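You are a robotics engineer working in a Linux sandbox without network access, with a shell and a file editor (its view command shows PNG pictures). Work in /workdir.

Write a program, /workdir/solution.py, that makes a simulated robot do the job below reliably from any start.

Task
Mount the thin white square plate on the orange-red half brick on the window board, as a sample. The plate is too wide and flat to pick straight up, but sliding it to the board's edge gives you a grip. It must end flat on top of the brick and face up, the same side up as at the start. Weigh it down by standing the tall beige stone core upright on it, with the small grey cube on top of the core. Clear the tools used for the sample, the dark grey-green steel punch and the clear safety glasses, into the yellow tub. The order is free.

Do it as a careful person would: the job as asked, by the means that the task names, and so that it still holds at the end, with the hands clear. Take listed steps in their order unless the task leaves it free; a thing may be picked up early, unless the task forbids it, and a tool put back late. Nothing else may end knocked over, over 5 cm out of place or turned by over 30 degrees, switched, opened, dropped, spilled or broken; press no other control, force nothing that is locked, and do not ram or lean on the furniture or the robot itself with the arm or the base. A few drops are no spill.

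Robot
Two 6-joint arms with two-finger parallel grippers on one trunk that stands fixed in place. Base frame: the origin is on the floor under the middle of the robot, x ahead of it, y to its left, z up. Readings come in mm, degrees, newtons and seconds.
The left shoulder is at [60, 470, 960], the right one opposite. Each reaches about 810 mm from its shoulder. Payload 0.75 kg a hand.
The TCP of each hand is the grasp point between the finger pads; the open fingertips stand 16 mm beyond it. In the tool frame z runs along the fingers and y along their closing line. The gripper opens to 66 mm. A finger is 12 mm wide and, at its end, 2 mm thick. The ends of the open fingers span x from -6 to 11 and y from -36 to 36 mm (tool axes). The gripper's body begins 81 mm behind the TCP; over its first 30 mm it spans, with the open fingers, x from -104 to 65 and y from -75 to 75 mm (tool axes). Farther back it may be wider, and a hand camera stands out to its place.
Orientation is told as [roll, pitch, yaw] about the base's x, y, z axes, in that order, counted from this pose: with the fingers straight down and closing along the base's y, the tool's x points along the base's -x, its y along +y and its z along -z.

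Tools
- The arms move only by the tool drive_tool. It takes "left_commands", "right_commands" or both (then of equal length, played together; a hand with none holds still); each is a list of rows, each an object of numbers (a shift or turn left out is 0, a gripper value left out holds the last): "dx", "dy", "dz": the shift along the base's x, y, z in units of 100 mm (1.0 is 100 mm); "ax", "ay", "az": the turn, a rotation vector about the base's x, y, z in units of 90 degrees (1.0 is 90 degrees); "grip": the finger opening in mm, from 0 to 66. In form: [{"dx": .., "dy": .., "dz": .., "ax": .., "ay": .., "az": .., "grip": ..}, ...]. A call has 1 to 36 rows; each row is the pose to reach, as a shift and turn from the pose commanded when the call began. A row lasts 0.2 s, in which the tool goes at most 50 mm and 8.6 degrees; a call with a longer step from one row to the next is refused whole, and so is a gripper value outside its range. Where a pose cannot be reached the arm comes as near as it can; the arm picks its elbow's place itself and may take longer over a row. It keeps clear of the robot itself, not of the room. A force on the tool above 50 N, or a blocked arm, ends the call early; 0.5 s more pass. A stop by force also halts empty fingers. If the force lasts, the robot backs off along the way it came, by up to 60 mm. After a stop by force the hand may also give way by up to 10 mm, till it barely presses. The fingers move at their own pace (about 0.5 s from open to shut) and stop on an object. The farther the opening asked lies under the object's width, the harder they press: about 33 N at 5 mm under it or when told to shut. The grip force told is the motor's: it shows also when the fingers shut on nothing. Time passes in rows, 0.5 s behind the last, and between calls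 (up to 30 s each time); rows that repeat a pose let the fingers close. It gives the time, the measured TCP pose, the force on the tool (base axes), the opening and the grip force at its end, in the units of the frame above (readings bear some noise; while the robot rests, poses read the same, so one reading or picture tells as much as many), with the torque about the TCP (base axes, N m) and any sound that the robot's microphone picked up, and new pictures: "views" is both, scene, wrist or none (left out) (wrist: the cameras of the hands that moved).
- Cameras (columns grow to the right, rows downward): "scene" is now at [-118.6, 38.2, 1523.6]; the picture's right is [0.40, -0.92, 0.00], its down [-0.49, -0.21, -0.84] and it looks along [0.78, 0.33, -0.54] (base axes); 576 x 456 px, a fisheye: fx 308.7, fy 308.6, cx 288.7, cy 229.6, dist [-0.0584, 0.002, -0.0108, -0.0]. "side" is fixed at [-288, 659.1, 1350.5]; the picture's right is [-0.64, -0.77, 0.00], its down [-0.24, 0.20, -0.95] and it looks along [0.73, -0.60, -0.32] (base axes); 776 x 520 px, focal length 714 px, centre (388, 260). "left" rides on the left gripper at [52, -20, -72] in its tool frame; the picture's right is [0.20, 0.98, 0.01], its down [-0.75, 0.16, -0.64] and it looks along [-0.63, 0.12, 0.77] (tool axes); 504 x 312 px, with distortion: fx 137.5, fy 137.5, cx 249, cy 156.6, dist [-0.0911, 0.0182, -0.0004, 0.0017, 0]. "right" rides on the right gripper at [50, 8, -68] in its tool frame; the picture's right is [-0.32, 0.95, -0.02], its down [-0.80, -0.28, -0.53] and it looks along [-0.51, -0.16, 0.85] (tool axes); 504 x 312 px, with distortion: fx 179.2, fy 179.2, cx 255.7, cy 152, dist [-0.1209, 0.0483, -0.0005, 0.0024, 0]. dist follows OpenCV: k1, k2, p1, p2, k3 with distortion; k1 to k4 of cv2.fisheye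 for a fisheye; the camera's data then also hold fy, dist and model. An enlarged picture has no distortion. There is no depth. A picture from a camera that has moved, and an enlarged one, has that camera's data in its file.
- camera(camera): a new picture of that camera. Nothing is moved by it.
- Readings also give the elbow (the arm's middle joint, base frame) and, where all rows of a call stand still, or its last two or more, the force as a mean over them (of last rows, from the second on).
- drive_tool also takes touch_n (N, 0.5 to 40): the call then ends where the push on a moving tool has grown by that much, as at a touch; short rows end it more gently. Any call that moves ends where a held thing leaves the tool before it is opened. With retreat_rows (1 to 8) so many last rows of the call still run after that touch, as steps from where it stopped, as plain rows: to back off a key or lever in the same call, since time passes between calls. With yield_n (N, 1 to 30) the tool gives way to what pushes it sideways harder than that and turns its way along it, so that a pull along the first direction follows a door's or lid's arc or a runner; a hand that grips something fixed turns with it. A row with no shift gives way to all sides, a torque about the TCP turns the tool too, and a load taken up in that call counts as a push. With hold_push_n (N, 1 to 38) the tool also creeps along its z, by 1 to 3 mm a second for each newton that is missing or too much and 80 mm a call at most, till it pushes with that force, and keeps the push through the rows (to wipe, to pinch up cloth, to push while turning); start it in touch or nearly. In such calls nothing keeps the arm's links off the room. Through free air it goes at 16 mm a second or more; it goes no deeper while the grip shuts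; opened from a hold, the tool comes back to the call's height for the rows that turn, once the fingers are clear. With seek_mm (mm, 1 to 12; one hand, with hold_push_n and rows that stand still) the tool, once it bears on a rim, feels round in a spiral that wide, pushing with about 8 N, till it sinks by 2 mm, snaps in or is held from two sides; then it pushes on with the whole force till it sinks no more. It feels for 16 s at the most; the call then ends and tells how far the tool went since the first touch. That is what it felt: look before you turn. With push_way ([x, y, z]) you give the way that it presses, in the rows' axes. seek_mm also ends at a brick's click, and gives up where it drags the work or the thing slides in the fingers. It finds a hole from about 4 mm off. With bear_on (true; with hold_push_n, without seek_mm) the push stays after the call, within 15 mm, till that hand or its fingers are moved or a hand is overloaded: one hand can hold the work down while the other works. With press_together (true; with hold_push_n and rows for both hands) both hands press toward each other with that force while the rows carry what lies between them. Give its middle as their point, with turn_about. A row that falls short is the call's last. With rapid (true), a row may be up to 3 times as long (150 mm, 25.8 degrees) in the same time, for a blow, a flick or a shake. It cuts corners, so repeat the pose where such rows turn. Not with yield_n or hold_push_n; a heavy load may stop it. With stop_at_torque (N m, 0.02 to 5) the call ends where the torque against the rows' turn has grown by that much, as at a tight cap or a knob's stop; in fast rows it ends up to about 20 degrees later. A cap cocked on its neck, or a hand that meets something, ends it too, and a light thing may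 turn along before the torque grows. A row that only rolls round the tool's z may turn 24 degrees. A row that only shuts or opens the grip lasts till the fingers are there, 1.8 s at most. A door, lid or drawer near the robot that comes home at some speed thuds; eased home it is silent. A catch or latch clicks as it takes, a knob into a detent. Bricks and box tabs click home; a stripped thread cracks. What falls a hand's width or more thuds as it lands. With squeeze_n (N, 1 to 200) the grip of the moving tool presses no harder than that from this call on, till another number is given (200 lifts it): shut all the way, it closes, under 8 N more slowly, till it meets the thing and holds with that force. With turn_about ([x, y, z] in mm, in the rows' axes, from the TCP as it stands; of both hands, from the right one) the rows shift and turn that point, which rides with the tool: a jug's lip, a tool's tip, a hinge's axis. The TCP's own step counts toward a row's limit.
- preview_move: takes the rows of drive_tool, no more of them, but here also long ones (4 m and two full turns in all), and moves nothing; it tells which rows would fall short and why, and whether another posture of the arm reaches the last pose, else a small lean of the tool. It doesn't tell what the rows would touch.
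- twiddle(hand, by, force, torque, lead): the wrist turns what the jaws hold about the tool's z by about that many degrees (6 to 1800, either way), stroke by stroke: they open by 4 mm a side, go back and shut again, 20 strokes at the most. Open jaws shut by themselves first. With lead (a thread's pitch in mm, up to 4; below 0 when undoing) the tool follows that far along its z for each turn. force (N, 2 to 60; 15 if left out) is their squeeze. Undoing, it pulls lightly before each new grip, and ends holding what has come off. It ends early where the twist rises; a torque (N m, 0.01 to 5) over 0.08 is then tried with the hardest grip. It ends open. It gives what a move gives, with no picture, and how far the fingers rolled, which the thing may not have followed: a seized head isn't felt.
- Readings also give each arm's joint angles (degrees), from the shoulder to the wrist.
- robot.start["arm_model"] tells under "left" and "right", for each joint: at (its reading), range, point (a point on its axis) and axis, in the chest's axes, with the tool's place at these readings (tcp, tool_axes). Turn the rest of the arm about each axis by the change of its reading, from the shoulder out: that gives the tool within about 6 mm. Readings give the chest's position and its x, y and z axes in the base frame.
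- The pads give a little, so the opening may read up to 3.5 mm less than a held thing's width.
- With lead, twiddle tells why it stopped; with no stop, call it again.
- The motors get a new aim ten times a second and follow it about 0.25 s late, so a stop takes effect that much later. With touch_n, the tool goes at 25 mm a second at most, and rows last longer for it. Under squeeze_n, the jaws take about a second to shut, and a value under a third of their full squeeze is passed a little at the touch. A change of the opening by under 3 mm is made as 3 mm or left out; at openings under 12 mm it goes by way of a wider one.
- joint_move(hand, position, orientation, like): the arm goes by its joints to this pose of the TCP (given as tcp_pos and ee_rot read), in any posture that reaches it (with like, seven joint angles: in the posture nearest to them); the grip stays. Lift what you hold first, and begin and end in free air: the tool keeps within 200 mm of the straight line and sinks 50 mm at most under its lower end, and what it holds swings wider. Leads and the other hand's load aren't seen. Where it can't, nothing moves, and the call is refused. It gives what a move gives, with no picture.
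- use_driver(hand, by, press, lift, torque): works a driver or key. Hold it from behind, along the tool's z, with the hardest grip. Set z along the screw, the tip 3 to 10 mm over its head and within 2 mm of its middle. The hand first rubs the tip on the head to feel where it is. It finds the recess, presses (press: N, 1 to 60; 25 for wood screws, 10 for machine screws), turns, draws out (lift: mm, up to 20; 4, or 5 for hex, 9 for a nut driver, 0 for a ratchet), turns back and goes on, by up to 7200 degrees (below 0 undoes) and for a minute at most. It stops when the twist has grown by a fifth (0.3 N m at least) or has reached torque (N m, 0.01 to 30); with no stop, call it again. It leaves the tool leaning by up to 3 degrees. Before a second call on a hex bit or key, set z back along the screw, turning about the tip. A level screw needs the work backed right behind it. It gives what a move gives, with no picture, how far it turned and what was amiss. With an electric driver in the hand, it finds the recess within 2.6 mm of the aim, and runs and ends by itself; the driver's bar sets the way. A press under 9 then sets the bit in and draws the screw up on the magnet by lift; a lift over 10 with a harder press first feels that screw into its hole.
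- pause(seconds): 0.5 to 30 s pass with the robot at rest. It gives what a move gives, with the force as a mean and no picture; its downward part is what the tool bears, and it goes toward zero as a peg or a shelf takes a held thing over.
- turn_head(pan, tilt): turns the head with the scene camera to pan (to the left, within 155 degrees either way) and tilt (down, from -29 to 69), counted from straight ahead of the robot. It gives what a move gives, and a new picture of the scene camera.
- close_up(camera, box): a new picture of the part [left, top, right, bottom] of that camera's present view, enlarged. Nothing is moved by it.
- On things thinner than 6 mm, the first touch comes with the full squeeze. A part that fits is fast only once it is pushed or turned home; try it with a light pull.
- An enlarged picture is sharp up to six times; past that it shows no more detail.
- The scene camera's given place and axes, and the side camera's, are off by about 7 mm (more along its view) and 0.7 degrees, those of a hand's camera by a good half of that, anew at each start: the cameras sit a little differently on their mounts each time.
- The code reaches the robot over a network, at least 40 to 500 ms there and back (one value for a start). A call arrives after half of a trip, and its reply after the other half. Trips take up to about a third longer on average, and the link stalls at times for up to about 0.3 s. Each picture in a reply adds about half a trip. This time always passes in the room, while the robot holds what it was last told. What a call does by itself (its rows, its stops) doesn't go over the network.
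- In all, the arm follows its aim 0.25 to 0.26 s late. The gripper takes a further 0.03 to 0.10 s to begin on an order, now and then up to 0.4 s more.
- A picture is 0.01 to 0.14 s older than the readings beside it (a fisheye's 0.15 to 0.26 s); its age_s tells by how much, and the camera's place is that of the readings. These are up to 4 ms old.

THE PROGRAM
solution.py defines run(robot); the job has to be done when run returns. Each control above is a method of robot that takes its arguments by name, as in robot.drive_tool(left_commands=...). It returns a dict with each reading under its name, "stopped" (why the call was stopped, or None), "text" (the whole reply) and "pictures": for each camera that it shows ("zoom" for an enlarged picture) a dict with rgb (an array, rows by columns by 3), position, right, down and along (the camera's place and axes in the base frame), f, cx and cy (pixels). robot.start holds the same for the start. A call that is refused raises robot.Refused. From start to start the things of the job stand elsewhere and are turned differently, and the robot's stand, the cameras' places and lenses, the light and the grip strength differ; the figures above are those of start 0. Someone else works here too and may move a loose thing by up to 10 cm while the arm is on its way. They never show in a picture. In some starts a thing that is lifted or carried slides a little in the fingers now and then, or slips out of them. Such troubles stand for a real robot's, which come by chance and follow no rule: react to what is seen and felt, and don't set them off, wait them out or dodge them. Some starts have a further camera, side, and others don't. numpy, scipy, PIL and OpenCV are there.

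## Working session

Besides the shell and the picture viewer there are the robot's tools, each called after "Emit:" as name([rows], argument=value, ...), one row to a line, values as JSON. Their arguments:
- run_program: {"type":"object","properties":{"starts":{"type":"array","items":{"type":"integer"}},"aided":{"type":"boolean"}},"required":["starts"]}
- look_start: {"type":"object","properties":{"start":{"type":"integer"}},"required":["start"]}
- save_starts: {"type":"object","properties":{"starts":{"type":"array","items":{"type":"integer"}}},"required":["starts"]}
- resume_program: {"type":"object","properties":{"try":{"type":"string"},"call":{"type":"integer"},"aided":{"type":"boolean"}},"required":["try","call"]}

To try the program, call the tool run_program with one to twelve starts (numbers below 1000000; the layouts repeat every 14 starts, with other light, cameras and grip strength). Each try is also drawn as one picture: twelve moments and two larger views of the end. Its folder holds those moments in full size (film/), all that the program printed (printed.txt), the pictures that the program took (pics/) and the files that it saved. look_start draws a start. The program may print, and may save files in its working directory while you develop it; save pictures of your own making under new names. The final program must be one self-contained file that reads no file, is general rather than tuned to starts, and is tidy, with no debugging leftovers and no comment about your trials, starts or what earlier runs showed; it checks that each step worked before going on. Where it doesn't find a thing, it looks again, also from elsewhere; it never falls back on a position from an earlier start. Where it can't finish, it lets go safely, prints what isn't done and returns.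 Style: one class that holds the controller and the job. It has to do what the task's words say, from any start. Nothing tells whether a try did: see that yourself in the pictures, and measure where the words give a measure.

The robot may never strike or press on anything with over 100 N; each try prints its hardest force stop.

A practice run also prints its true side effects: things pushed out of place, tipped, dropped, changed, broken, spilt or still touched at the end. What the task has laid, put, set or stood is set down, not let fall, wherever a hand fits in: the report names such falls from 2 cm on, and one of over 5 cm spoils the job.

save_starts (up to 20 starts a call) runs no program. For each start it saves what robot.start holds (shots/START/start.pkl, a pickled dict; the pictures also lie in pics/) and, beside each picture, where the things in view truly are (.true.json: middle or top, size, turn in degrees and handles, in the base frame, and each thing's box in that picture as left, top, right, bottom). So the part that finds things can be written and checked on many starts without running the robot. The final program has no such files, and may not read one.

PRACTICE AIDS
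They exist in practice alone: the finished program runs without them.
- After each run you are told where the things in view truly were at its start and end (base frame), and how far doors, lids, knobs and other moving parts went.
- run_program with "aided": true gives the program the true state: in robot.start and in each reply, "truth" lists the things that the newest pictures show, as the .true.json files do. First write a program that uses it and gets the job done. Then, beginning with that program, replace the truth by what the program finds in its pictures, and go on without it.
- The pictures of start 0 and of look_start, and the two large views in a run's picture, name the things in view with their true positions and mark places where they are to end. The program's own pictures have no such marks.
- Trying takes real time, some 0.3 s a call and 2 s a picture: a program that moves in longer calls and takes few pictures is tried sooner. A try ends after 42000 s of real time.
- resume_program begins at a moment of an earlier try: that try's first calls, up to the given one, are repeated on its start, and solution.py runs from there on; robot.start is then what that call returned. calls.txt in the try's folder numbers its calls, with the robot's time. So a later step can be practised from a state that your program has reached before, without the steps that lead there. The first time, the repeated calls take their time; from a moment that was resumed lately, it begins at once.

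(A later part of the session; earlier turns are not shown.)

```bash
cd /workdir && cat kin.py dev.py e3.py reg.py ba.py lib.py mont.py summ.py
```

```text
import numpy as np, pickle, time
from scipy.spatial.transform import Rotation as Rot
DOWN=np.diag([-1.,1.,-1.])
def rot(ax,deg): return Rot.from_euler(ax,deg,degrees=True).as_matrix()
SH={'left':np.array([60,470,960.]),'right':np.array([60,-470,960.])}
SG={'left':-1,'right':1}
L1=np.hypot(300,59.55); OFF=np.degrees(np.arctan2(59.55,300)); L2=300.; L3=199.7
T0=np.array([[0,0,1.],[0,1,0],[-1,0,0]])
def fk(hand,q):
    s=SG[hand]
    R1=rot('z',s*q[0]); R2=R1@rot('y',q[1]); e=SH[hand]+R2@[59.55,0,300]
    R3=R2@rot('y',q[2]-90); w=e+R3@[300,0,0]
    R6=R3@rot('x',s*q[3])@rot('y',q[4])@rot('x',s*q[5])
    return w+R6@[L3,0,0],R6@T0
def ik(hand,p,R,flip=False):
    s=SG[hand]; w=p-R[:,2]*L3-SH[hand]; d=np.linalg.norm(w)
    if d>L1+L2-0.5: return None
    a=np.degrees(np.arctan2(w[1],w[0])); el=np.degrees(np.arctan2(w[2],np.hypot(*w[:2])))
    A=np.degrees(np.arccos((L1**2+d*d-L2**2)/(2*L1*d))); B=np.degrees(np.arccos((L2**2+d*d-L1**2)/(2*L2*d)))
    q2=90-el-A-OFF; fp=B-el; q3=fp+90-q2
    M=(rot('z',a)@rot('y',fp)).T@R@T0.T
    q4,q5,q6=Rot.from_matrix(M).as_euler('XYX',degrees=True)
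    if flip: q4,q5,q6=(q4+360)%360-180,-q5,(q6+360)%360-180
    return np.array([s*a,q2,q3,s*q4,q5,s*q6])
def rq(r,hand): return np.delete(np.array(r[hand+'_joint angles']),2)
def rpose(r,hand): return np.array(r[hand+'_tcp_pos']),rot('xyz',r[hand+'_ee_rot'])@DOWN
def aim(az,lean,spin):
    """fingers lean by `lean` toward azimuth az; spin = yaw of the upright hand"""
    return rot('z',az)@rot('y',-lean)@rot('z',spin-az)@DOWN
_L=open("log.txt","w")
def print(*a): _L.write(" ".join(map(str,a))+"\n"); _L.flush()
class Dev:
    def __init__(s,robot):
        s.robot=robot; s.r=robot.start; s.log=[]
        s.cmd={h:rpose(s.r,h) for h in SH}
    def rec(s,tag,r):
        s.log.append((tag,r,dict(s.cmd)))
        if 'left_tcp_pos' in r: s.r=r
        return r
    def go(s,hand,p,R=None,grip=None,step=30,astep=7,hold=1,fromread=False,**kw):
        p0,R0=rpose(s.r,hand) if fromread else s.cmd[hand]; p=np.array(p,float); R=R0 if R is None else R
        d=p-p0; v=Rot.from_matrix(R@R0.T).as_rotvec(degrees=True)
        n=int(max(1,np.ceil(np.linalg.norm(d)/step),np.ceil(np.linalg.norm(v)/astep)))
        rows=[]
        for t in list(np.arange(1,n+1)/n)+[1]*hold:
            row=dict(zip(['dx','dy','dz','ax','ay','az'],map(float,np.r_[d*t/100,v*t/90])))
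            if grip is not None: row['grip']=grip
            rows.append(row)
        r=s.robot.drive_tool(**{hand+'_commands':rows},**kw); s.cmd[hand]=(p,R)
        s.rec('go',r); pp,RR=rpose(r,hand)
        print(f"t{r['t']} {hand} {p.round()} err",(pp-p).round(1),Rot.from_matrix(RR@R.T).as_rotvec(degrees=True).round(1),'F',r[hand+'_contact_force'],'w',r[hand+'_gripper_width'],'q',rq(r,hand).round(),r['stopped'] or '')
        return r
    def save(s): pickle.dump((s.robot.start,s.log),open('log.pkl','wb'))
def run(robot):
    d=Dev(robot)
    for h,s in(('left',1),('right',-1)):
        p,R=rpose(d.r,h)
        d.go(h,[170,p[1],1180],R)
        d.go(h,[90,s*260,1130],aim(-s*80,0,-s*80))
    r=d.rec('head',robot.turn_head(pan=12,tilt=50)); p=r['pictures']['scene']
    def px(X):
        v=np.array([p['right'],p['down'],p['along']])@(X-p['position']); r=np.hypot(*v[:2]); t=np.arctan2(r,v[2]); k=p['dist']
        return v[:2]/r*t*(1+k[0]*t**2+k[1]*t**4+k[2]*t**6)*p['f']+[p['cx'],p['cy']]
    for y in(-130,150,440):
        u,v=px(np.array([440,y,890])); w=p['f']*0.24
        d.rec('map',robot.close_up(camera='scene',box=[int(u-w),int(v-w),int(u+w),int(v+w)]))
    d.save()
from lib import *; from kin import *
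import time
X0,X1,Y0,Y1=200,680,-380,640
def grid(z,res=1):
    X,Y=np.meshgrid(np.arange(X0,X1,res),np.arange(Y0,Y1,res),indexing='ij'); return np.c_[X.ravel(),Y.ravel(),np.full(X.size,z)],X.shape
def top(p,z,hand=False):
    P,sh=grid(z); uv=proj(p,P).astype(np.float32); H,W=p['rgb'].shape[:2]
    D=P-p['position']; dist=np.linalg.norm(D,axis=1); c=D@p['along']/dist
    ok=(uv[:,0]>1)&(uv[:,0]<W-2)&(uv[:,1]>1)&(uv[:,1]<H-2)&(c>0.45)
    if hand: ok&=(dist/p['f']*dist/np.abs(D[:,2])*c<4)
    im=cv2.remap(p['rgb'],uv[:,0].reshape(sh),uv[:,1].reshape(sh),cv2.INTER_CUBIC)
    return im,ok.reshape(sh)
def grain(im):
    g=np.log(im.astype(np.float32)+8); l=g.mean(2); c=g[:,:,0]-g[:,:,2]
    f=np.dstack([l,c]); f=cv2.GaussianBlur(f,(0,0),1.3)-cv2.GaussianBlur(f,(0,0),6)
    return np.tanh(f/0.08).astype(np.float32)
def setpose(p,c,R):
    q=dict(p); q['position']=c; q['right'],q['down'],q['along']=R; return q
def moved(p,d):
    R=camR(p); return setpose(p,np.array(p['position'])+d[:3],R@Rot.from_rotvec(np.radians(d[3:])).as_matrix().T)
def match(M,Mok,H,Hok,rad,half=16,stride=20):
    out=[]; ok=cv2.erode((Hok&Mok).astype(np.uint8),np.ones((2*half+1,)*2))
    for i in range(half+rad,M.shape[0]-half-rad,stride):
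        for j in range(half+rad,M.shape[1]-half-rad,stride):
            if not ok[i,j]: continue
            s=cv2.matchTemplate(M[i-half-rad:i+half+rad+1,j-half-rad:j+half+rad+1],H[i-half:i+half+1,j-half:j+half+1],cv2.TM_CCOEFF_NORMED)
            _,m,_,(b,a)=cv2.minMaxLoc(s)
            if m<0.5 or not(0<a<2*rad and 0<b<2*rad): continue
            s2=s.copy(); s2[max(0,a-4):a+5,max(0,b-4):b+5]=-1
            if s2.max()>m-0.12: continue
            da=(s[a-1,b]-s[a+1,b])/(2*(s[a-1,b]+s[a+1,b]-2*m)); db=(s[a,b-1]-s[a,b+1])/(2*(s[a,b-1]+s[a,b+1]-2*m))
            out.append((i+X0,j+Y0,i+X0+a+da-rad,j+Y0+b+db-rad,m))
    return np.array(out).reshape(-1,5)
def register(p,M,Mok,z):
    for rad,th in((45,4),(10,1.5),(6,1.0)):
        H,Hok=top(p,z,True); m=match(M,Mok,grain(H),Hok,rad,stride=20 if rad>20 else 14)
        if len(m)<8: return None
        Hm,inl=cv2.findHomography(m[:,:2],m[:,2:4],cv2.RANSAC,th)
        if Hm is None or inl.sum()<8: return None
        n=len(m); m=m[inl.ravel()>0]
        uv=proj(p,np.c_[m[:,:2],np.full(len(m),z)]); P=np.c_[m[:,2:4],np.full(len(m),z)]
        r=least_squares(lambda d:np.r_[(proj(moved(p,d),P)-uv).ravel(),d[:3]/30,d[3:]/8],np.zeros(6),loss='soft_l1',f_scale=0.5)
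        p=moved(p,r.x)
    return p,uv,P,n,np.sqrt(np.mean(r.fun**2))
if __name__=='__main__':
  import sys
  for run in sys.argv[1:]:
    st,log=pickle.load(open(f'runs/{run}/log.pkl','rb'))
    z=[t for t in st['truth']['things'] if t['name']=='half brick'][0]['foot_top_z'][0] if isinstance(st['truth'],dict) else [t for t in st['truth'] if t['name']=='half brick'][0]['foot_top_z'][0]
    M=None
    for t,r,c in log:
        if t=='map':
            im,ok=top(r['pictures']['zoom'],z); g=grain(im); ok=cv2.erode(ok.astype(np.uint8),np.ones((9,9)))>0; sc=r['pictures']['zoom']
            if M is None: M,Mok=g*ok[:,:,None],ok
            else: M[ok]=g[ok]; Mok|=ok
    res=[]
    for t,r,c in log:
      for hand in SH:
        if t=='go' and hand in r['pictures']:
            p=r['pictures'][hand]; t0=time.time(); o=register(p,M,Mok,z)
            if o is None: print('fail'); continue
            q,uv,P,n,e=o; pp,RR=rpose(r,hand)
            dR=camR(q).T@camR(p); tcp=q['position']+dR@(pp-p['position'])
            rv=Rot.from_matrix(dR).as_rotvec(degrees=True)
            print(len(uv),n,f'{e:.2f} dtcp',tcp-pp,'drot',rv,'tool',RR.T@rv,'q',rq(r,hand).round())
            res.append(dict(hand=hand,p={k:v for k,v in p.items() if k!='rgb'},uv=uv,P=P,pose=(pp,RR),q=rq(r,hand),cmd=c[hand],cam=(q['position'],camR(q))))
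    pickle.dump((res,{k:v for k,v in sc.items() if k!='rgb'},z),open(f'runs/{run}/reg.pkl','wb'))
from reg import *
import sys
def chain(hand,q):
    s=SG[hand]; R1=rot('z',s*q[0]); R2=R1@rot('y',q[1]); e=SH[hand]+R2@[59.55,0,300]
    R3=R2@rot('y',q[2]-90); w=e+R3@[300,0,0]; R4=R3@rot('x',s*q[3]); R5=R4@rot('y',q[4]); R6=R5@rot('x',s*q[5])
    pts=[SH[hand],SH[hand],e,w,w,w]; ax=[s*np.array([0,0,1.]),R1[:,1],R1[:,1],s*R3[:,0],R4[:,1],s*R5[:,0]]
    ms=[(1,0.79,SH[hand]+R2@[20,0,226]),(2,0.32,e+R3@[105,0,0]),(3,0.41,e+R3@[251,0,0]),(4,0.115,w+R5@[47,0,10]),(5,0.42,w+R6@[94,0,34]),(5,0.2,w+R6@[140,0,0])]
    tau=np.array([sum(np.cross(c-pts[j],[0,0,-9.81*m])@ax[j] for k,m,c in ms if k>=j) for j in range(6)])/1000
    return tau
def rv(v): return Rot.from_rotvec(np.radians(v)).as_matrix()
for run in sys.argv[1:]:
    res,sc,z=pickle.load(open(f'runs/{run}/reg.pkl','rb'))
    res=[r for r in res if len(r['uv'])>60]
    for r in res:
        r['tau']=chain(r['hand'],r['q']); pp,RR=r['pose']
        r['m']=(RR.T@(r['p']['position']-pp),camR(r['p'])@RR)
        r['qq']=ik(r['hand'],pp,RR); r['lag']=ik(r['hand'],*r['cmd'])-r['qq']
        k=np.linspace(0,len(r['uv'])-1,40).astype(int); r['uv']=r['uv'][k]; r['P']=r['P'][k]
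    for i,r in enumerate(res): r['dir']=np.sign(r['qq']-res[i-1]['qq']) if i else np.zeros(6)
    def model(x,r):
        D=(r['P']-sc['position'])@rv(x[3:6]).T; c=sc['position']+x[:3]; P=c+D*((z+x[36]-c[2])/D[:,2])[:,None]
        q=r['qq']+x[6:12]+x[12:18]*r['tau']+x[24:30]*np.tanh(r['tau']/0.03)+x[30:36]*r['dir']
        p,R=fk(r['hand'],q)
        return setpose(r['p'],p+R@(r['m'][0]+x[18:21]),r['m'][1]@rv(x[21:24]).T@R.T),P,p,R
    for name,sb,sd,sz in [('offs+sag',1e-3,1e-3,1e-3),('+backlash',.5,1e-3,1e-3),('+dir',.5,.5,1e-3),('free z',.5,.5,10)]:
        sig=np.r_[[7]*3,[.7]*3,[2]*6,[1]*6,[4]*3,[.4]*3,[sb]*6,[sd]*6,sz]
        def f(x):
            o=[]
            for r in res:
                cam,P,_,_=model(x,r); o.append((proj(cam,P)-r['uv']).ravel())
            return np.r_[np.concatenate(o),x/sig]
        s=least_squares(f,np.zeros(37),x_scale=sig); x=s.x
        E=[]
        for r in res:
            cam,P,p,R=model(x,r); d=least_squares(lambda d:(proj(moved(cam,d),P)-r['uv']).ravel(),np.zeros(6)).x
            E.append(np.r_[d[:3]+(rv(d[3:])-np.eye(3))@(p-cam['position']),d[3:]])
        np.set_printoptions(precision=2)
        print(run,name,'rms px %.2f'%np.sqrt(np.mean(s.fun**2)),'tcp resid',np.std(E,0))
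        if name!='+backlash': print('  scene',x[:6],'off',x[6:12],'sag',x[12:18],'\n  mount',x[18:24],'bl',x[24:30],'dir',x[30:36],'dz %.1f'%x[36])
import numpy as np, cv2, json, pickle, glob
from scipy.spatial.transform import Rotation as Rot
from scipy.optimize import least_squares
from mont import mont
np.set_printoptions(precision=1,suppress=True,linewidth=170)
def camR(p): 
    R=np.array([p['right'],p['down'],p['along']],float)
    u,s,v=np.linalg.svd(R); return u@v
def proj(p,X,d=None):
    R=camR(p); c=np.array(p['position'],float)
    Xc=(np.atleast_2d(X)-c)@R.T
    if d is not None: Xc=(Xc-d[:3])@Rot.from_rotvec(np.radians(d[3:6])).as_matrix()
    x=Xc[:,0]/Xc[:,2]; y=Xc[:,1]/Xc[:,2]
    m=p.get('model')
    if m=='fisheye':
        r=np.hypot(Xc[:,0],Xc[:,1])+1e-12; t=np.arctan2(r,Xc[:,2]); k=p['dist']
        td=t*(1+k[0]*t**2+k[1]*t**4+k[2]*t**6+k[3]*t**8); x=Xc[:,0]/r*td; y=Xc[:,1]/r*td
    elif m=='radial':
        k1,k2,p1,p2,k3=p['dist']; r2=x*x+y*y; g=1+k1*r2+k2*r2**2+k3*r2**3
        x,y=x*g+2*p1*x*y+p2*(r2+2*x*x),y*g+p1*(r2+2*y*y)+2*p2*x*y
    return np.c_[p['f']*x+p['cx'],p.get('fy',p['f'])*y+p['cy']]
def corners(t):
    s=np.array(t['size'])/2; R=Rot.from_euler('z',t['yaw'],degrees=True).as_matrix()
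    return np.array([[a,b,c] for a in(-1,1) for b in(-1,1) for c in(-1,1)])*s@R.T+t['centre']
def fitbox(p,things,shape):
    H,W=shape[:2]
    def res(d):
        o=[]
        for t in things:
            if 'size' not in t or 'box' not in t or t.get('tilt'): continue
            uv=proj(p,corners(t),d); b=np.r_[uv.min(0),uv.max(0)]; tb=np.array(t['box'])
            ok=np.array([tb[0]>0,tb[1]>0,tb[2]<W-1,tb[3]<H-1])
            o+=list((b-tb)[ok])
        return np.r_[o,d[:3]/100,d[3:]/20]
    r=least_squares(res,np.zeros(6),loss='soft_l1'); return r.x,np.sqrt(np.mean(r.fun**2)),len(r.fun)-6
def loadpic(path):
    p=json.load(open(path[:-4]+'.json')); p['rgb']=cv2.imread(path)[:,:,::-1].copy(); return p
def ortho(p,z,x0,x1,y0,y1,res=1.0,d=None):
    xs=np.arange(x1,x0,-res); ys=np.arange(y1,y0,-res)
    Y,X=np.meshgrid(ys,xs); uv=proj(p,np.c_[X.ravel(),Y.ravel(),np.full(X.size,z)],d).astype(np.float32)
    return cv2.remap(p['rgb'],uv[:,0].reshape(X.shape),uv[:,1].reshape(X.shape),cv2.INTER_LINEAR)
import sys,cv2,numpy as np
def mont(ims,cols,out,scale=1.0):
    ims=[cv2.imread(i) if isinstance(i,str) else i for i in ims]
    ims=[cv2.resize(i,None,fx=scale,fy=scale,interpolation=cv2.INTER_CUBIC if scale>1 else cv2.INTER_AREA) for i in ims]
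    h=max(i.shape[0] for i in ims); w=max(i.shape[1] for i in ims)
    rows=(len(ims)+cols-1)//cols
    M=np.zeros((rows*h,cols*w,3),np.uint8)
    for k,i in enumerate(ims):
        if i.ndim==2: i=cv2.cvtColor(i,cv2.COLOR_GRAY2BGR)
        M[k//cols*h:k//cols*h+i.shape[0],k%cols*w:k%cols*w+i.shape[1]]=i
    cv2.imwrite(out,M)
if __name__=='__main__':
    mont(sys.argv[4:],int(sys.argv[2]),sys.argv[1],float(sys.argv[3]))
import pickle,json,sys,glob,numpy as np
for s in map(int,sys.argv[1:]):
    d=pickle.load(open(f'shots/{s}/start.pkl','rb'))
    print('=== start',s,'L',d['left_tcp_pos'],d['left_ee_rot'],'R',d['right_tcp_pos'],'head',d['head pan, tilt'],list(d['pictures']), d['pictures']['scene']['position'])
    th={}
    for f in glob.glob(f'shots/{s}/pics/*.true.json'):
        for t in json.load(open(f))['things']: th[t['name']]=t
    for n in sorted(th):
        t=th[n]; print('   ',n.ljust(20),t['centre'],t.get('size'),t.get('yaw'),t.get('tilt'),t.get('foot_top_z'))
```

View /workdir/start0/pics/000_scene.png

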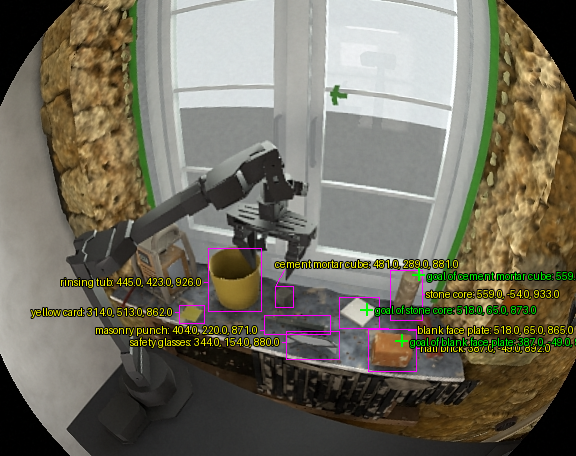

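View /workdir/start0/pics/000_side.png

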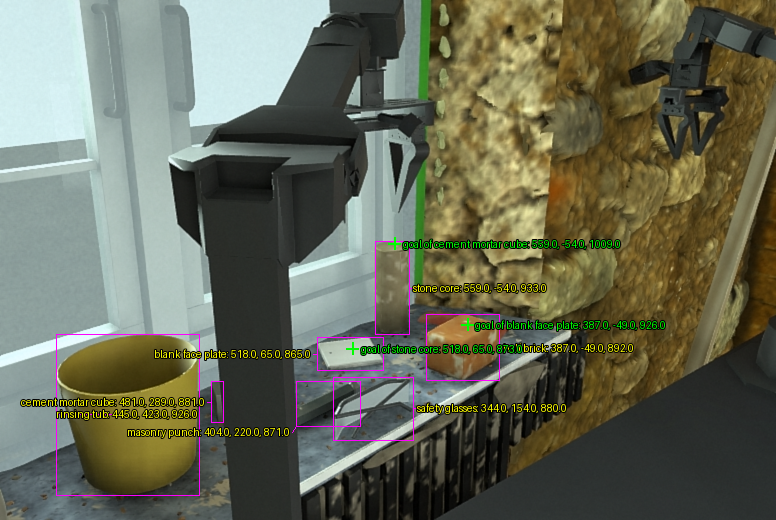

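View /workdir/v/a.png

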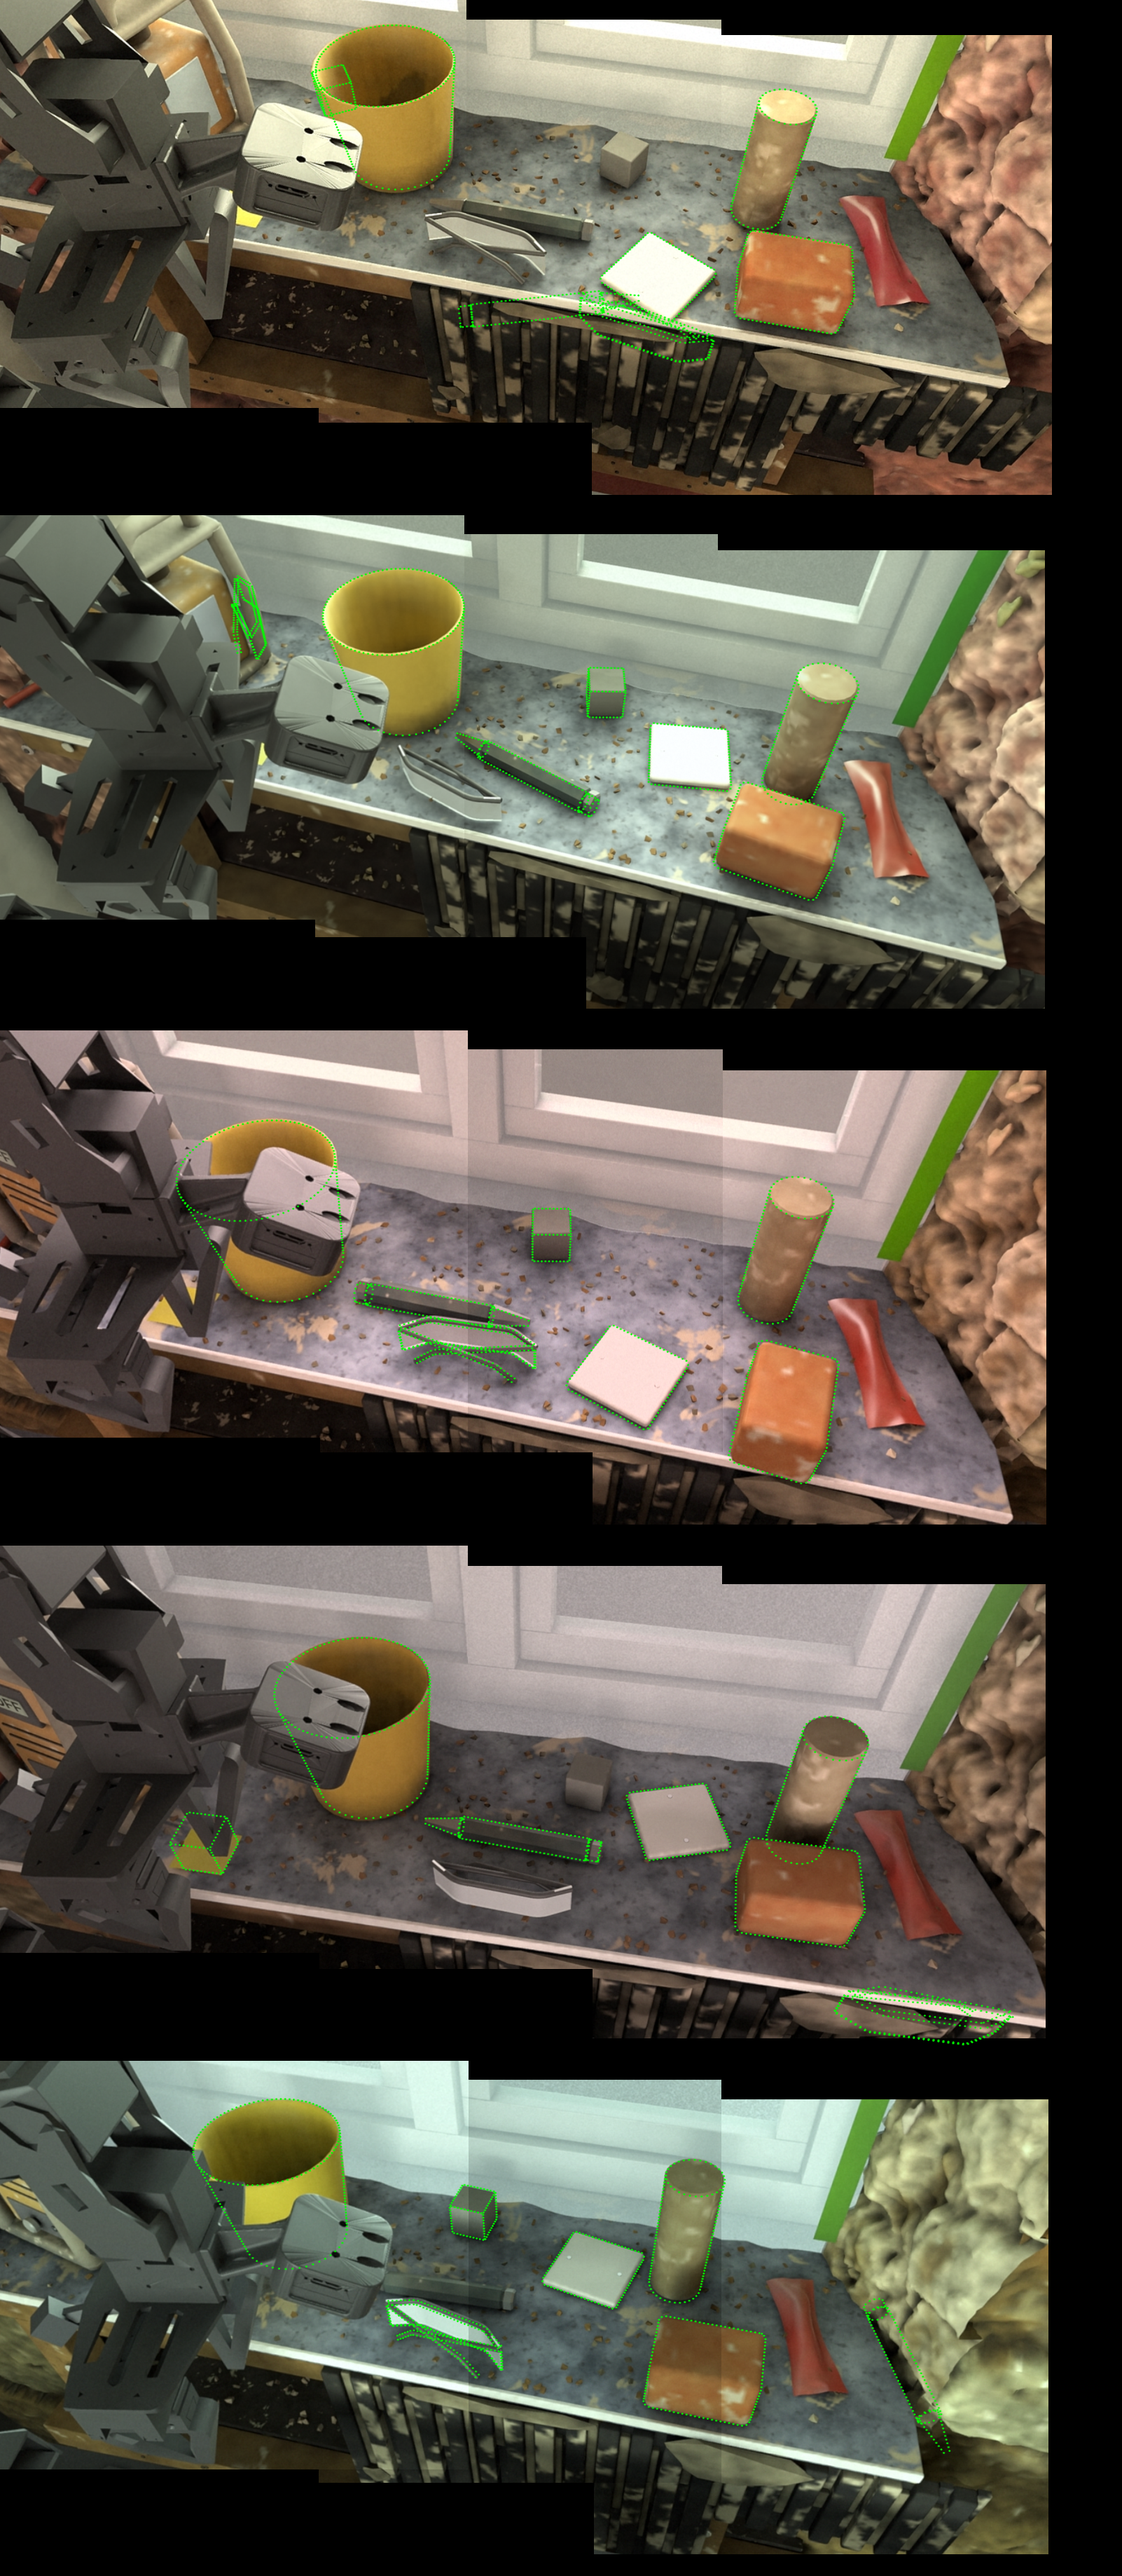

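```bash
cd /workdir && python summ.py 0 1 2 3 4 5 6 7 8 9 10 11 12 13 | sed -e 's/\[132, 37, 38\]//; s/ 0 \[/ [/' | awk '{$1=$1};1' | cut -c1-150 | grep -v "^$" | head -120
```

```text
=== start 0 L [274.6, 224.4, 1178.1] [0.5, 0.5, -0.1] R [300.0, -470.3, 1157.5] head [23.4, 32.4] ['scene', 'right', 'left', 'side'] [-118.6 38.2 1523
blank face plate [518.0, 65.0, 865.0] [86.0, 86.0, 9.0] -113.0 [861.0, 870.0]
cement mortar cube [481.0, 289.0, 881.0] [40.0, 40.0, 40.0] 73.0 [861.0, 901.0]
half brick [387.0, -49.0, 892.0] [70.0, 100.0, 62.0] 11.0 [861.0, 923.0]
masonry punch [404.0, 220.0, 871.0] [182.0, 24.0, 21.0] -83.0 [861.0, 882.0]
rinsing tub [445.0, 423.0, 926.0] [150.0, 146.0, 130.0] 28.0 [861.0, 991.0]
safety glasses [344.0, 154.0, 880.0] [132.0, 37.0, 38.0] 96.0 [861.0, 899.0]
stone core [559.0, -54.0, 933.0] [56.0, 56.0, 145.0] 47.0 [861.0, 1006.0]
yellow card [314.0, 513.0, 862.0] None None None None
=== start 1 L [259.1, 131.6, 1182.1] [0.6, 0.3, 0.0] R [270.7, -105.2, 1181.0] head [-2.0, 26.4] ['scene', 'right', 'left', 'side'] [-108. -3.4 1533.8
blank face plate [405.0, 6.0, 870.0] [86.0, 86.0, 9.0] 151.0 [865.0, 875.0]
cement mortar cube [557.0, 64.0, 885.0] [40.0, 40.0, 40.0] -24.0 [865.0, 905.0]
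half brick [401.0, -122.0, 896.0] [70.0, 100.0, 62.0] -1.0 [865.0, 927.0]
masonry punch [452.0, 172.0, 876.0] [182.0, 24.0, 21.0] -92.0 [865.0, 886.0]
rinsing tub [529.0, 323.0, 930.0] [150.0, 146.0, 130.0] -107.0 [865.0, 996.0]
safety glasses [396.0, 186.0, 884.0] [132.0, 37.0, 38.0] 80.0 [865.0, 903.0]
scrap of red barrier tape [494.0, -219.0, 871.0] None None None None
stone core [521.0, -89.0, 938.0] [56.0, 56.0, 145.0] -143.0 [865.0, 1010.0]
=== start 2 L [260.9, 127.0, 1173.5] [0.6, 0.4, 0.0] R [269.3, -109.2, 1173.2] head [27.2, 52.2] ['scene', 'right', 'left', 'side'] [-136. 36.6 1492.8
blank face plate [489.0, -25.0, 862.0] [86.0, 86.0, 9.0] -85.0 [857.0, 866.0]
cement mortar cube [554.0, 79.0, 877.0] [40.0, 40.0, 40.0] 101.0 [857.0, 897.0]
half brick [368.0, -117.0, 888.0] [70.0, 100.0, 62.0] 167.0 [857.0, 919.0]
masonry punch [428.0, 149.0, 867.0] [182.0, 24.0, 21.0] -112.0 [857.0, 878.0]
rinsing tub [515.0, 309.0, 922.0] [150.0, 146.0, 130.0] -99.0 [857.0, 987.0]
safety glasses [384.0, 218.0, 876.0] [132.0, 37.0, 38.0] -112.0 [857.0, 895.0]
scrap of red barrier tape [446.0, -229.0, 863.0] None None None None
stone core [475.0, -135.0, 929.0] [56.0, 56.0, 145.0] -166.0 [857.0, 1002.0]
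=== start 3 L [254.9, 139.1, 1190.2] [0.7, 0.4, 0.0] R [226.2, -641.2, 1156.0] head [14.2, 50.8] ['scene', 'right', 'left', 'side'] [-128.1 19.9 1494.
blank face plate [327.0, 18.0, 878.0] [86.0, 86.0, 9.0] -112.0 [874.0, 883.0]
cement mortar cube [483.0, 123.0, 894.0] [40.0, 40.0, 40.0] 103.0 [874.0, 914.0]
half brick [294.0, -121.0, 905.0] [70.0, 100.0, 62.0] 82.0 [874.0, 936.0]
long batten [182.0, -1026.0, 987.0] [2170.0, 38.0, 27.0] -92.0 64 [9.0, 1964.0]
masonry punch [371.0, 212.0, 884.0] [182.0, 24.0, 21.0] 87.0 [874.0, 895.0]
rinsing tub [406.0, 395.0, 939.0] [150.0, 146.0, 130.0] 3.0 [874.0, 1004.0]
safety glasses [314.0, 172.0, 893.0] [132.0, 37.0, 38.0] 91.0 [874.0, 912.0]
stone core [448.0, -110.0, 946.0] [56.0, 56.0, 145.0] 95.0 [874.0, 1019.0]
=== start 4 L [256.9, 136.2, 1189.8] [0.6, 0.3, 0.0] R [227.9, -641.7, 1157.1] head [8.5, 34.4] ['scene', 'right', 'left', 'side'] [-112.9 14. 1520.1]
blank face plate [457.0, 22.0, 877.0] [86.0, 86.0, 9.0] 90.0 [873.0, 882.0]
cement mortar cube [561.0, 205.0, 893.0] [40.0, 40.0, 40.0] -90.0 [873.0, 913.0]
half brick [387.0, -102.0, 904.0] [70.0, 100.0, 62.0] -87.0 [873.0, 935.0]
long batten [272.0, -1017.0, 985.0] [2170.0, 38.0, 27.0] -92.0 64 [8.0, 1963.0]
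masonry punch [466.0, 181.0, 883.0] [182.0, 24.0, 21.0] -71.0 [873.0, 893.0]
rinsing tub [518.0, 343.0, 938.0] [150.0, 146.0, 130.0] -98.0 [873.0, 1003.0]
safety glasses [393.0, 236.0, 892.0] [132.0, 37.0, 38.0] 96.0 [873.0, 911.0]
stone core [505.0, -76.0, 945.0] [56.0, 56.0, 145.0] 25.0 [873.0, 1018.0]
=== start 5 L [267.7, 112.8, 1186.6] [0.5, 0.2, 0.0] R [227.7, -641.9, 1156.9] head [23.0, 49.2] ['scene', 'right', 'left', 'side'] [-130.5 32.5 1497.
blank face plate [411.0, -14.0, 875.0] [86.0, 86.0, 9.0] -158.0 [870.0, 880.0]
cement mortar cube [430.0, 83.0, 890.0] [40.0, 40.0, 40.0] -95.0 [870.0, 910.0]
front window right casement [591.0, -7.0, 1452.0] None None None None
half brick [327.0, -129.0, 901.0] [70.0, 100.0, 62.0] -177.0 [870.0, 932.0]
masonry punch [349.0, 145.0, 881.0] [182.0, 24.0, 21.0] -91.0 [870.0, 891.0]
rinsing tub [403.0, 314.0, 936.0] [150.0, 146.0, 130.0] -96.0 [870.0, 1001.0]
safety glasses [285.0, 139.0, 889.0] [132.0, 37.0, 38.0] -90.0 [870.0, 908.0]
stone core [416.0, -133.0, 943.0] [56.0, 56.0, 145.0] -8.0 [870.0, 1015.0]
=== start 6 L [276.8, 222.1, 1182.8] [0.4, 0.3, 0.0] R [227.7, -641.7, 1157.9] head [18.1, 48.2] ['scene', 'right', 'left', 'side'] [-127.1 26.2 1498.
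blank face plate [365.0, 51.0, 870.0] [86.0, 86.0, 9.0] 76.0 [865.0, 874.0]
cement mortar cube [473.0, 127.0, 885.0] [40.0, 40.0, 40.0] -126.0 [865.0, 905.0]
front window right casement [595.0, 64.0, 1447.0] None None None None
half brick [350.0, -81.0, 896.0] [70.0, 100.0, 62.0] -55.0 [865.0, 927.0]
long batten [302.0, -1007.0, 978.0] [2170.0, 38.0, 27.0] -85.0 64 [0.0, 1956.0]
masonry punch [370.0, 221.0, 875.0] [182.0, 24.0, 21.0] -82.0 [865.0, 886.0]
rinsing tub [402.0, 402.0, 930.0] [150.0, 146.0, 130.0] 82.0 [865.0, 995.0]
safety glasses [286.0, 203.0, 884.0] [132.0, 37.0, 38.0] -87.0 [865.0, 903.0]
stone core [477.0, -25.0, 938.0] [56.0, 56.0, 145.0] -134.0 [865.0, 1010.0]
yellow card [260.0, 501.0, 866.0] None None None None
=== start 7 L [268.2, 231.6, 1190.0] [0.4, 0.5, -0.1] R [292.6, -411.7, 1156.1] head [9.7, 45.6] ['scene', 'right', 'left', 'side'] [-121.7 14.5 1502.
blank face plate [481.0, 97.0, 878.0] [86.0, 86.0, 9.0] 76.0 [873.0, 882.0]
cement mortar cube [528.0, 245.0, 893.0] [40.0, 40.0, 40.0] 173.0 [873.0, 913.0]
half brick [342.0, -30.0, 904.0] [70.0, 100.0, 62.0] -2.0 [873.0, 935.0]
masonry punch [413.0, 261.0, 883.0] [182.0, 24.0, 21.0] -90.0 [873.0, 894.0]
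rinsing tub [472.0, 443.0, 938.0] [150.0, 146.0, 130.0] -93.0 [873.0, 1003.0]
safety glasses [343.0, 227.0, 892.0] [132.0, 37.0, 38.0] 74.0 [873.0, 911.0]
scrap of red barrier tape [434.0, -128.0, 879.0] None None None None
stone core [482.0, 6.0, 945.0] [56.0, 56.0, 145.0] 104.0 [873.0, 1018.0]
=== start 8 L [279.6, 312.1, 1175.5] [0.3, 0.3, 0.0] R [226.2, -640.5, 1156.1] head [31.2, 33.7] ['scene', 'right', 'left', 'side'] [-125.3 49.5 1521.
blank face plate [383.0, 144.0, 862.0] [86.0, 86.0, 9.0] -90.0 [858.0, 867.0]
cement mortar cube [516.0, 210.0, 878.0] [40.0, 40.0, 40.0] -92.0 [858.0, 898.0]
half brick [315.0, 29.0, 889.0] [70.0, 100.0, 62.0] -3.0 [858.0, 920.0]
long batten [182.0, -881.0, 971.0] [2170.0, 38.0, 27.0] -93.0 64 [-7.0, 1948.0]
masonry punch [395.0, 318.0, 868.0] [182.0, 24.0, 21.0] -68.0 [858.0, 879.0]
rinsing tub [451.0, 496.0, 923.0] [150.0, 146.0, 130.0] -92.0 [858.0, 988.0]
safety glasses [312.0, 450.0, 877.0] [132.0, 37.0, 38.0] 97.0 [858.0, 896.0]
stone core [401.0, 9.0, 930.0] [56.0, 56.0, 145.0] 16.0 [858.0, 1003.0]
yellow card [346.0, 618.0, 859.0] None None None None
=== start 9 L [287.1, 208.6, 1185.7] [0.5, 0.4, 0.0] R [300.4, -469.8, 1157.1] head [16.6, 41.7] ['scene', 'right', 'left', 'side'] [-120.8 25.7 1508.
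blank face plate [432.0, 59.0, 873.0] [86.0, 86.0, 9.0] 109.0 [868.0, 878.0]
cement mortar cube [530.0, 188.0, 888.0] [40.0, 40.0, 40.0] 104.0 [868.0, 908.0]
half brick [426.0, -73.0, 899.0] [70.0, 100.0, 62.0] 6.0 [868.0, 930.0]
masonry punch [451.0, 244.0, 879.0] [182.0, 24.0, 21.0] -94.0 [868.0, 889.0]
rinsing tub [466.0, 430.0, 934.0] [150.0, 146.0, 130.0] 19.0 [868.0, 999.0]
safety glasses [390.0, 250.0, 887.0] [132.0, 37.0, 38.0] -81.0 [868.0, 906.0]
stone core [558.0, 11.0, 941.0] [56.0, 56.0, 145.0] 61.0 [868.0, 1013.0]
yellow card [363.0, 514.0, 869.0] None None None None
=== start 10 L [265.6, 118.0, 1176.0] [0.6, 0.3, -0.1] R [226.9, -642.2, 1156.6] head [21.3, 57.8] ['scene', 'right', 'left', 'side'] [-138.6 26.7 148
blank face plate [331.0, -41.0, 864.0] [86.0, 86.0, 9.0] 158.0 [859.0, 868.0]
cement mortar cube [507.0, 134.0, 879.0] [40.0, 40.0, 40.0] -159.0 [859.0, 899.0]
half brick [339.0, -148.0, 890.0] [70.0, 100.0, 62.0] 87.0 [859.0, 921.0]
masonry punch [414.0, 131.0, 869.0] [182.0, 24.0, 21.0] -84.0 [859.0, 880.0]
rinsing tub [466.0, 304.0, 924.0] [150.0, 146.0, 130.0] -167.0 [859.0, 989.0]
safety glasses [352.0, 98.0, 878.0] [132.0, 37.0, 38.0] -90.0 [859.0, 897.0]
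stone core [456.0, -32.0, 931.0] [56.0, 56.0, 145.0] 6.0 [859.0, 1004.0]
yellow card [351.0, 434.0, 860.0] None None None None
=== start 11 L [295.9, 195.9, 1178.6] [0.5, 0.4, 0.0] R [271.8, -103.9, 1178.3] head [10.5, 43.4] ['scene', 'right', 'left', 'side'] [-119.9 16.1 1505
blank face plate [526.0, -28.0, 866.0] [86.0, 86.0, 9.0] 109.0 [862.0, 871.0]
cement mortar cube [550.0, 83.0, 882.0] [40.0, 40.0, 40.0] 172.0 [862.0, 902.0]
half brick [391.0, -89.0, 893.0] [70.0, 100.0, 62.0] -110.0 [862.0, 924.0]
masonry punch [471.0, 137.0, 872.0] [182.0, 24.0, 21.0] 84.0 [862.0, 882.0]
rinsing tub [507.0, 363.0, 927.0] [150.0, 146.0, 130.0] -88.0 [862.0, 992.0]
safety glasses [387.0, 214.0, 881.0] [132.0, 37.0, 38.0] -96.0 [862.0, 900.0]
scrap of red barrier tape [464.0, -214.0, 867.0] None None None None
stone core [549.0, -125.0, 934.0] [56.0, 56.0, 145.0] -117.0 [862.0, 1007.0]
yellow card [419.0, 476.0, 863.0] None None None None
=== start 12 L [272.1, 102.6, 1178.1] [0.7, 0.4, 0.0] R [292.6, -411.7, 1156.0] head [26.4, 52.6] ['scene', 'right', 'left', 'side'] [-135.8 35.3 1492
blank face plate [492.0, -38.0, 867.0] [86.0, 86.0, 9.0] -10.0 [862.0, 871.0]
cement mortar cube [505.0, 189.0, 882.0] [40.0, 40.0, 40.0] 150.0 [862.0, 902.0]
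half brick [401.0, -154.0, 893.0] [70.0, 100.0, 62.0] 75.0 [862.0, 924.0]
masonry punch [432.0, 142.0, 873.0] [182.0, 24.0, 21.0] -81.0 [862.0, 883.0]
rinsing tub [507.0, 348.0, 927.0] [150.0, 146.0, 130.0] -109.0 [862.0, 993.0]
safety glasses [364.0, 93.0, 881.0] [132.0, 37.0, 38.0] 96.0 [862.0, 900.0]
scrap of red barrier tape [434.0, -249.0, 868.0] None None None None
```

Emit:
save_starts(starts=[101,1003,5006,20011,123456,654321,999990,314159])

```text
shots/101: start.pkl, pics/000_scene.true.json, pics/000_right.true.json, pics/000_left.true.json, pics/000_side.true.json
shots/1003: start.pkl, pics/000_scene.true.json, pics/000_right.true.json, pics/000_left.true.json, pics/000_side.true.json
shots/5006: start.pkl, pics/000_scene.true.json, pics/000_right.true.json, pics/000_left.true.json, pics/000_side.true.json
shots/20011: start.pkl, pics/000_scene.true.json, pics/000_right.true.json, pics/000_left.true.json, pics/000_side.true.json
shots/123456: start.pkl, pics/000_scene.true.json, pics/000_right.true.json, pics/000_left.true.json, pics/000_side.true.json
shots/654321: start.pkl, pics/000_scene.true.json, pics/000_right.true.json, pics/000_left.true.json, pics/000_side.true.json
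shots/999990: start.pkl, pics/000_scene.true.json, pics/000_right.true.json, pics/000_left.true.json, pics/000_side.true.json
shots/314159: start.pkl, pics/000_scene.true.json, pics/000_right.true.json, pics/000_left.true.json, pics/000_side.true.json
```

```bash
cd /workdir && python summ.py 101 1003 5006 20011 123456 654321 999990 314159 | awk '{$1=$1};1' | cut -c1-120 | grep -E "===|plate|brick|core|cube|glass|punch|tub"
```

```text
=== start 101 L [290.8, 203.4, 1190.9] [0.6, 0.4, 0.0] R [226.2, -641.0, 1156.0] head [28.2, 63.7] ['scene', 'right', 'l
blank face plate [327.0, 18.0, 878.0] [86.0, 86.0, 9.0] -112.0 0 [874.0, 883.0]
cement mortar cube [483.0, 123.0, 894.0] [40.0, 40.0, 40.0] 103.0 0 [874.0, 914.0]
half brick [294.0, -121.0, 905.0] [70.0, 100.0, 62.0] 82.0 0 [874.0, 936.0]
masonry punch [371.0, 212.0, 884.0] [182.0, 24.0, 21.0] 87.0 0 [874.0, 895.0]
rinsing tub [406.0, 395.0, 939.0] [150.0, 146.0, 130.0] 3.0 0 [874.0, 1004.0]
safety glasses [314.0, 172.0, 893.0] [132.0, 37.0, 38.0] 91.0 0 [874.0, 912.0]
stone core [448.0, -110.0, 946.0] [56.0, 56.0, 145.0] 95.0 0 [874.0, 1019.0]
=== start 1003 L [295.0, 197.1, 1185.4] [0.6, 0.4, 0.0] R [300.5, -469.9, 1157.1] head [29.1, 58.5] ['scene', 'right', '
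blank face plate [432.0, 59.0, 873.0] [86.0, 86.0, 9.0] 109.0 0 [868.0, 878.0]
cement mortar cube [530.0, 188.0, 888.0] [40.0, 40.0, 40.0] 104.0 0 [868.0, 908.0]
half brick [426.0, -73.0, 899.0] [70.0, 100.0, 62.0] 6.0 0 [868.0, 930.0]
masonry punch [451.0, 244.0, 879.0] [182.0, 24.0, 21.0] -94.0 0 [868.0, 889.0]
rinsing tub [466.0, 430.0, 934.0] [150.0, 146.0, 130.0] 19.0 0 [868.0, 999.0]
safety glasses [390.0, 250.0, 887.0] [132.0, 37.0, 38.0] -81.0 0 [868.0, 906.0]
stone core [558.0, 11.0, 941.0] [56.0, 56.0, 145.0] 61.0 0 [868.0, 1013.0]
=== start 5006 L [281.3, 310.7, 1175.3] [0.4, 0.4, 0.0] R [226.2, -640.7, 1156.2] head [21.9, 51.3] ['scene', 'right', '
blank face plate [383.0, 144.0, 862.0] [86.0, 86.0, 9.0] -90.0 0 [858.0, 867.0]
cement mortar cube [516.0, 210.0, 878.0] [40.0, 40.0, 40.0] -92.0 0 [858.0, 898.0]
half brick [315.0, 29.0, 889.0] [70.0, 100.0, 62.0] -3.0 0 [858.0, 920.0]
masonry punch [395.0, 318.0, 868.0] [182.0, 24.0, 21.0] -68.0 0 [858.0, 879.0]
rinsing tub [451.0, 496.0, 923.0] [150.0, 146.0, 130.0] -92.0 0 [858.0, 988.0]
safety glasses [312.0, 450.0, 877.0] [132.0, 37.0, 38.0] 97.0 0 [858.0, 896.0]
stone core [401.0, 9.0, 930.0] [56.0, 56.0, 145.0] 16.0 0 [858.0, 1003.0]
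=== start 20011 L [262.4, 124.6, 1187.5] [0.6, 0.3, 0.0] R [227.9, -641.7, 1156.7] head [9.4, 57.6] ['scene', 'right', '
blank face plate [411.0, -14.0, 875.0] [86.0, 86.0, 9.0] -158.0 0 [870.0, 880.0]
cement mortar cube [430.0, 83.0, 890.0] [40.0, 40.0, 40.0] -95.0 0 [870.0, 910.0]
half brick [327.0, -129.0, 901.0] [70.0, 100.0, 62.0] -177.0 0 [870.0, 932.0]
masonry punch [349.0, 145.0, 881.0] [182.0, 24.0, 21.0] -91.0 0 [870.0, 891.0]
rinsing tub [403.0, 314.0, 936.0] [150.0, 146.0, 130.0] -96.0 0 [870.0, 1001.0]
safety glasses [285.0, 139.0, 889.0] [132.0, 37.0, 38.0] -90.0 0 [870.0, 908.0]
stone core [416.0, -133.0, 943.0] [56.0, 56.0, 145.0] -8.0 0 [870.0, 1015.0]
=== start 123456 L [283.9, 213.3, 1190.3] [0.5, 0.3, 0.0] R [228.0, -641.7, 1157.4] head [3.7, 31.1] ['scene', 'right', 
blank face plate [457.0, 22.0, 877.0] [86.0, 86.0, 9.0] 90.0 0 [873.0, 882.0]
cement mortar cube [561.0, 205.0, 893.0] [40.0, 40.0, 40.0] -90.0 0 [873.0, 913.0]
half brick [387.0, -102.0, 904.0] [70.0, 100.0, 62.0] -87.0 0 [873.0, 935.0]
masonry punch [466.0, 181.0, 883.0] [182.0, 24.0, 21.0] -71.0 0 [873.0, 893.0]
rinsing tub [518.0, 343.0, 938.0] [150.0, 146.0, 130.0] -98.0 0 [873.0, 1003.0]
safety glasses [393.0, 236.0, 892.0] [132.0, 37.0, 38.0] 96.0 0 [873.0, 911.0]
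stone core [505.0, -76.0, 945.0] [56.0, 56.0, 145.0] 25.0 0 [873.0, 1018.0]
=== start 654321 L [303.6, 184.2, 1190.5] [0.6, 0.4, 0.0] R [226.4, -641.0, 1156.0] head [15.7, 34.6] ['scene', 'right',
blank face plate [327.0, 18.0, 878.0] [86.0, 86.0, 9.0] -112.0 0 [874.0, 883.0]
cement mortar cube [483.0, 123.0, 894.0] [40.0, 40.0, 40.0] 103.0 0 [874.0, 914.0]
half brick [294.0, -121.0, 905.0] [70.0, 100.0, 62.0] 82.0 0 [874.0, 936.0]
masonry punch [371.0, 212.0, 884.0] [182.0, 24.0, 21.0] 87.0 0 [874.0, 895.0]
rinsing tub [406.0, 395.0, 939.0] [150.0, 146.0, 130.0] 3.0 0 [874.0, 1004.0]
safety glasses [314.0, 172.0, 893.0] [132.0, 37.0, 38.0] 91.0 0 [874.0, 912.0]
stone core [448.0, -110.0, 946.0] [56.0, 56.0, 145.0] 95.0 0 [874.0, 1019.0]
=== start 999990 L [300.6, 469.9, 1175.5] [0.0, 0.6, 0.1] R [264.0, -121.5, 1178.2] head [7.3, 60.6] ['scene', 'right', 
blank face plate [492.0, -38.0, 867.0] [86.0, 86.0, 9.0] -10.0 0 [862.0, 871.0]
cement mortar cube [505.0, 189.0, 882.0] [40.0, 40.0, 40.0] 150.0 0 [862.0, 902.0]
half brick [401.0, -154.0, 893.0] [70.0, 100.0, 62.0] 75.0 0 [862.0, 924.0]
masonry punch [432.0, 142.0, 873.0] [182.0, 24.0, 21.0] -81.0 0 [862.0, 883.0]
rinsing tub [507.0, 348.0, 927.0] [150.0, 146.0, 130.0] -109.0 0 [862.0, 993.0]
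safety glasses [364.0, 93.0, 881.0] [132.0, 37.0, 38.0] 96.0 0 [862.0, 900.0]
stone core [517.0, -176.0, 935.0] [56.0, 56.0, 145.0] 109.0 0 [862.0, 1007.0]
=== start 314159 L [281.9, 215.3, 1187.0] [0.5, 0.4, 0.0] R [300.2, -469.9, 1157.3] head [24.2, 61.6] ['scene', 'right',
blank face plate [476.0, 84.0, 874.0] [86.0, 86.0, 9.0] -138.0 0 [870.0, 879.0]
cement mortar cube [473.0, 234.0, 890.0] [40.0, 40.0, 40.0] 119.0 0 [870.0, 910.0]
half brick [390.0, -51.0, 901.0] [70.0, 100.0, 62.0] -84.0 0 [870.0, 932.0]
masonry punch [412.0, 207.0, 880.0] [182.0, 24.0, 21.0] -90.0 0 [870.0, 890.0]
rinsing tub [402.0, 403.0, 935.0] [150.0, 146.0, 130.0] -94.0 0 [870.0, 1000.0]
safety glasses [353.0, 160.0, 889.0] [132.0, 37.0, 38.0] 91.0 0 [870.0, 908.0]
stone core [543.0, -18.0, 942.0] [56.0, 56.0, 145.0] 0.0 0 [870.0, 1015.0]
```

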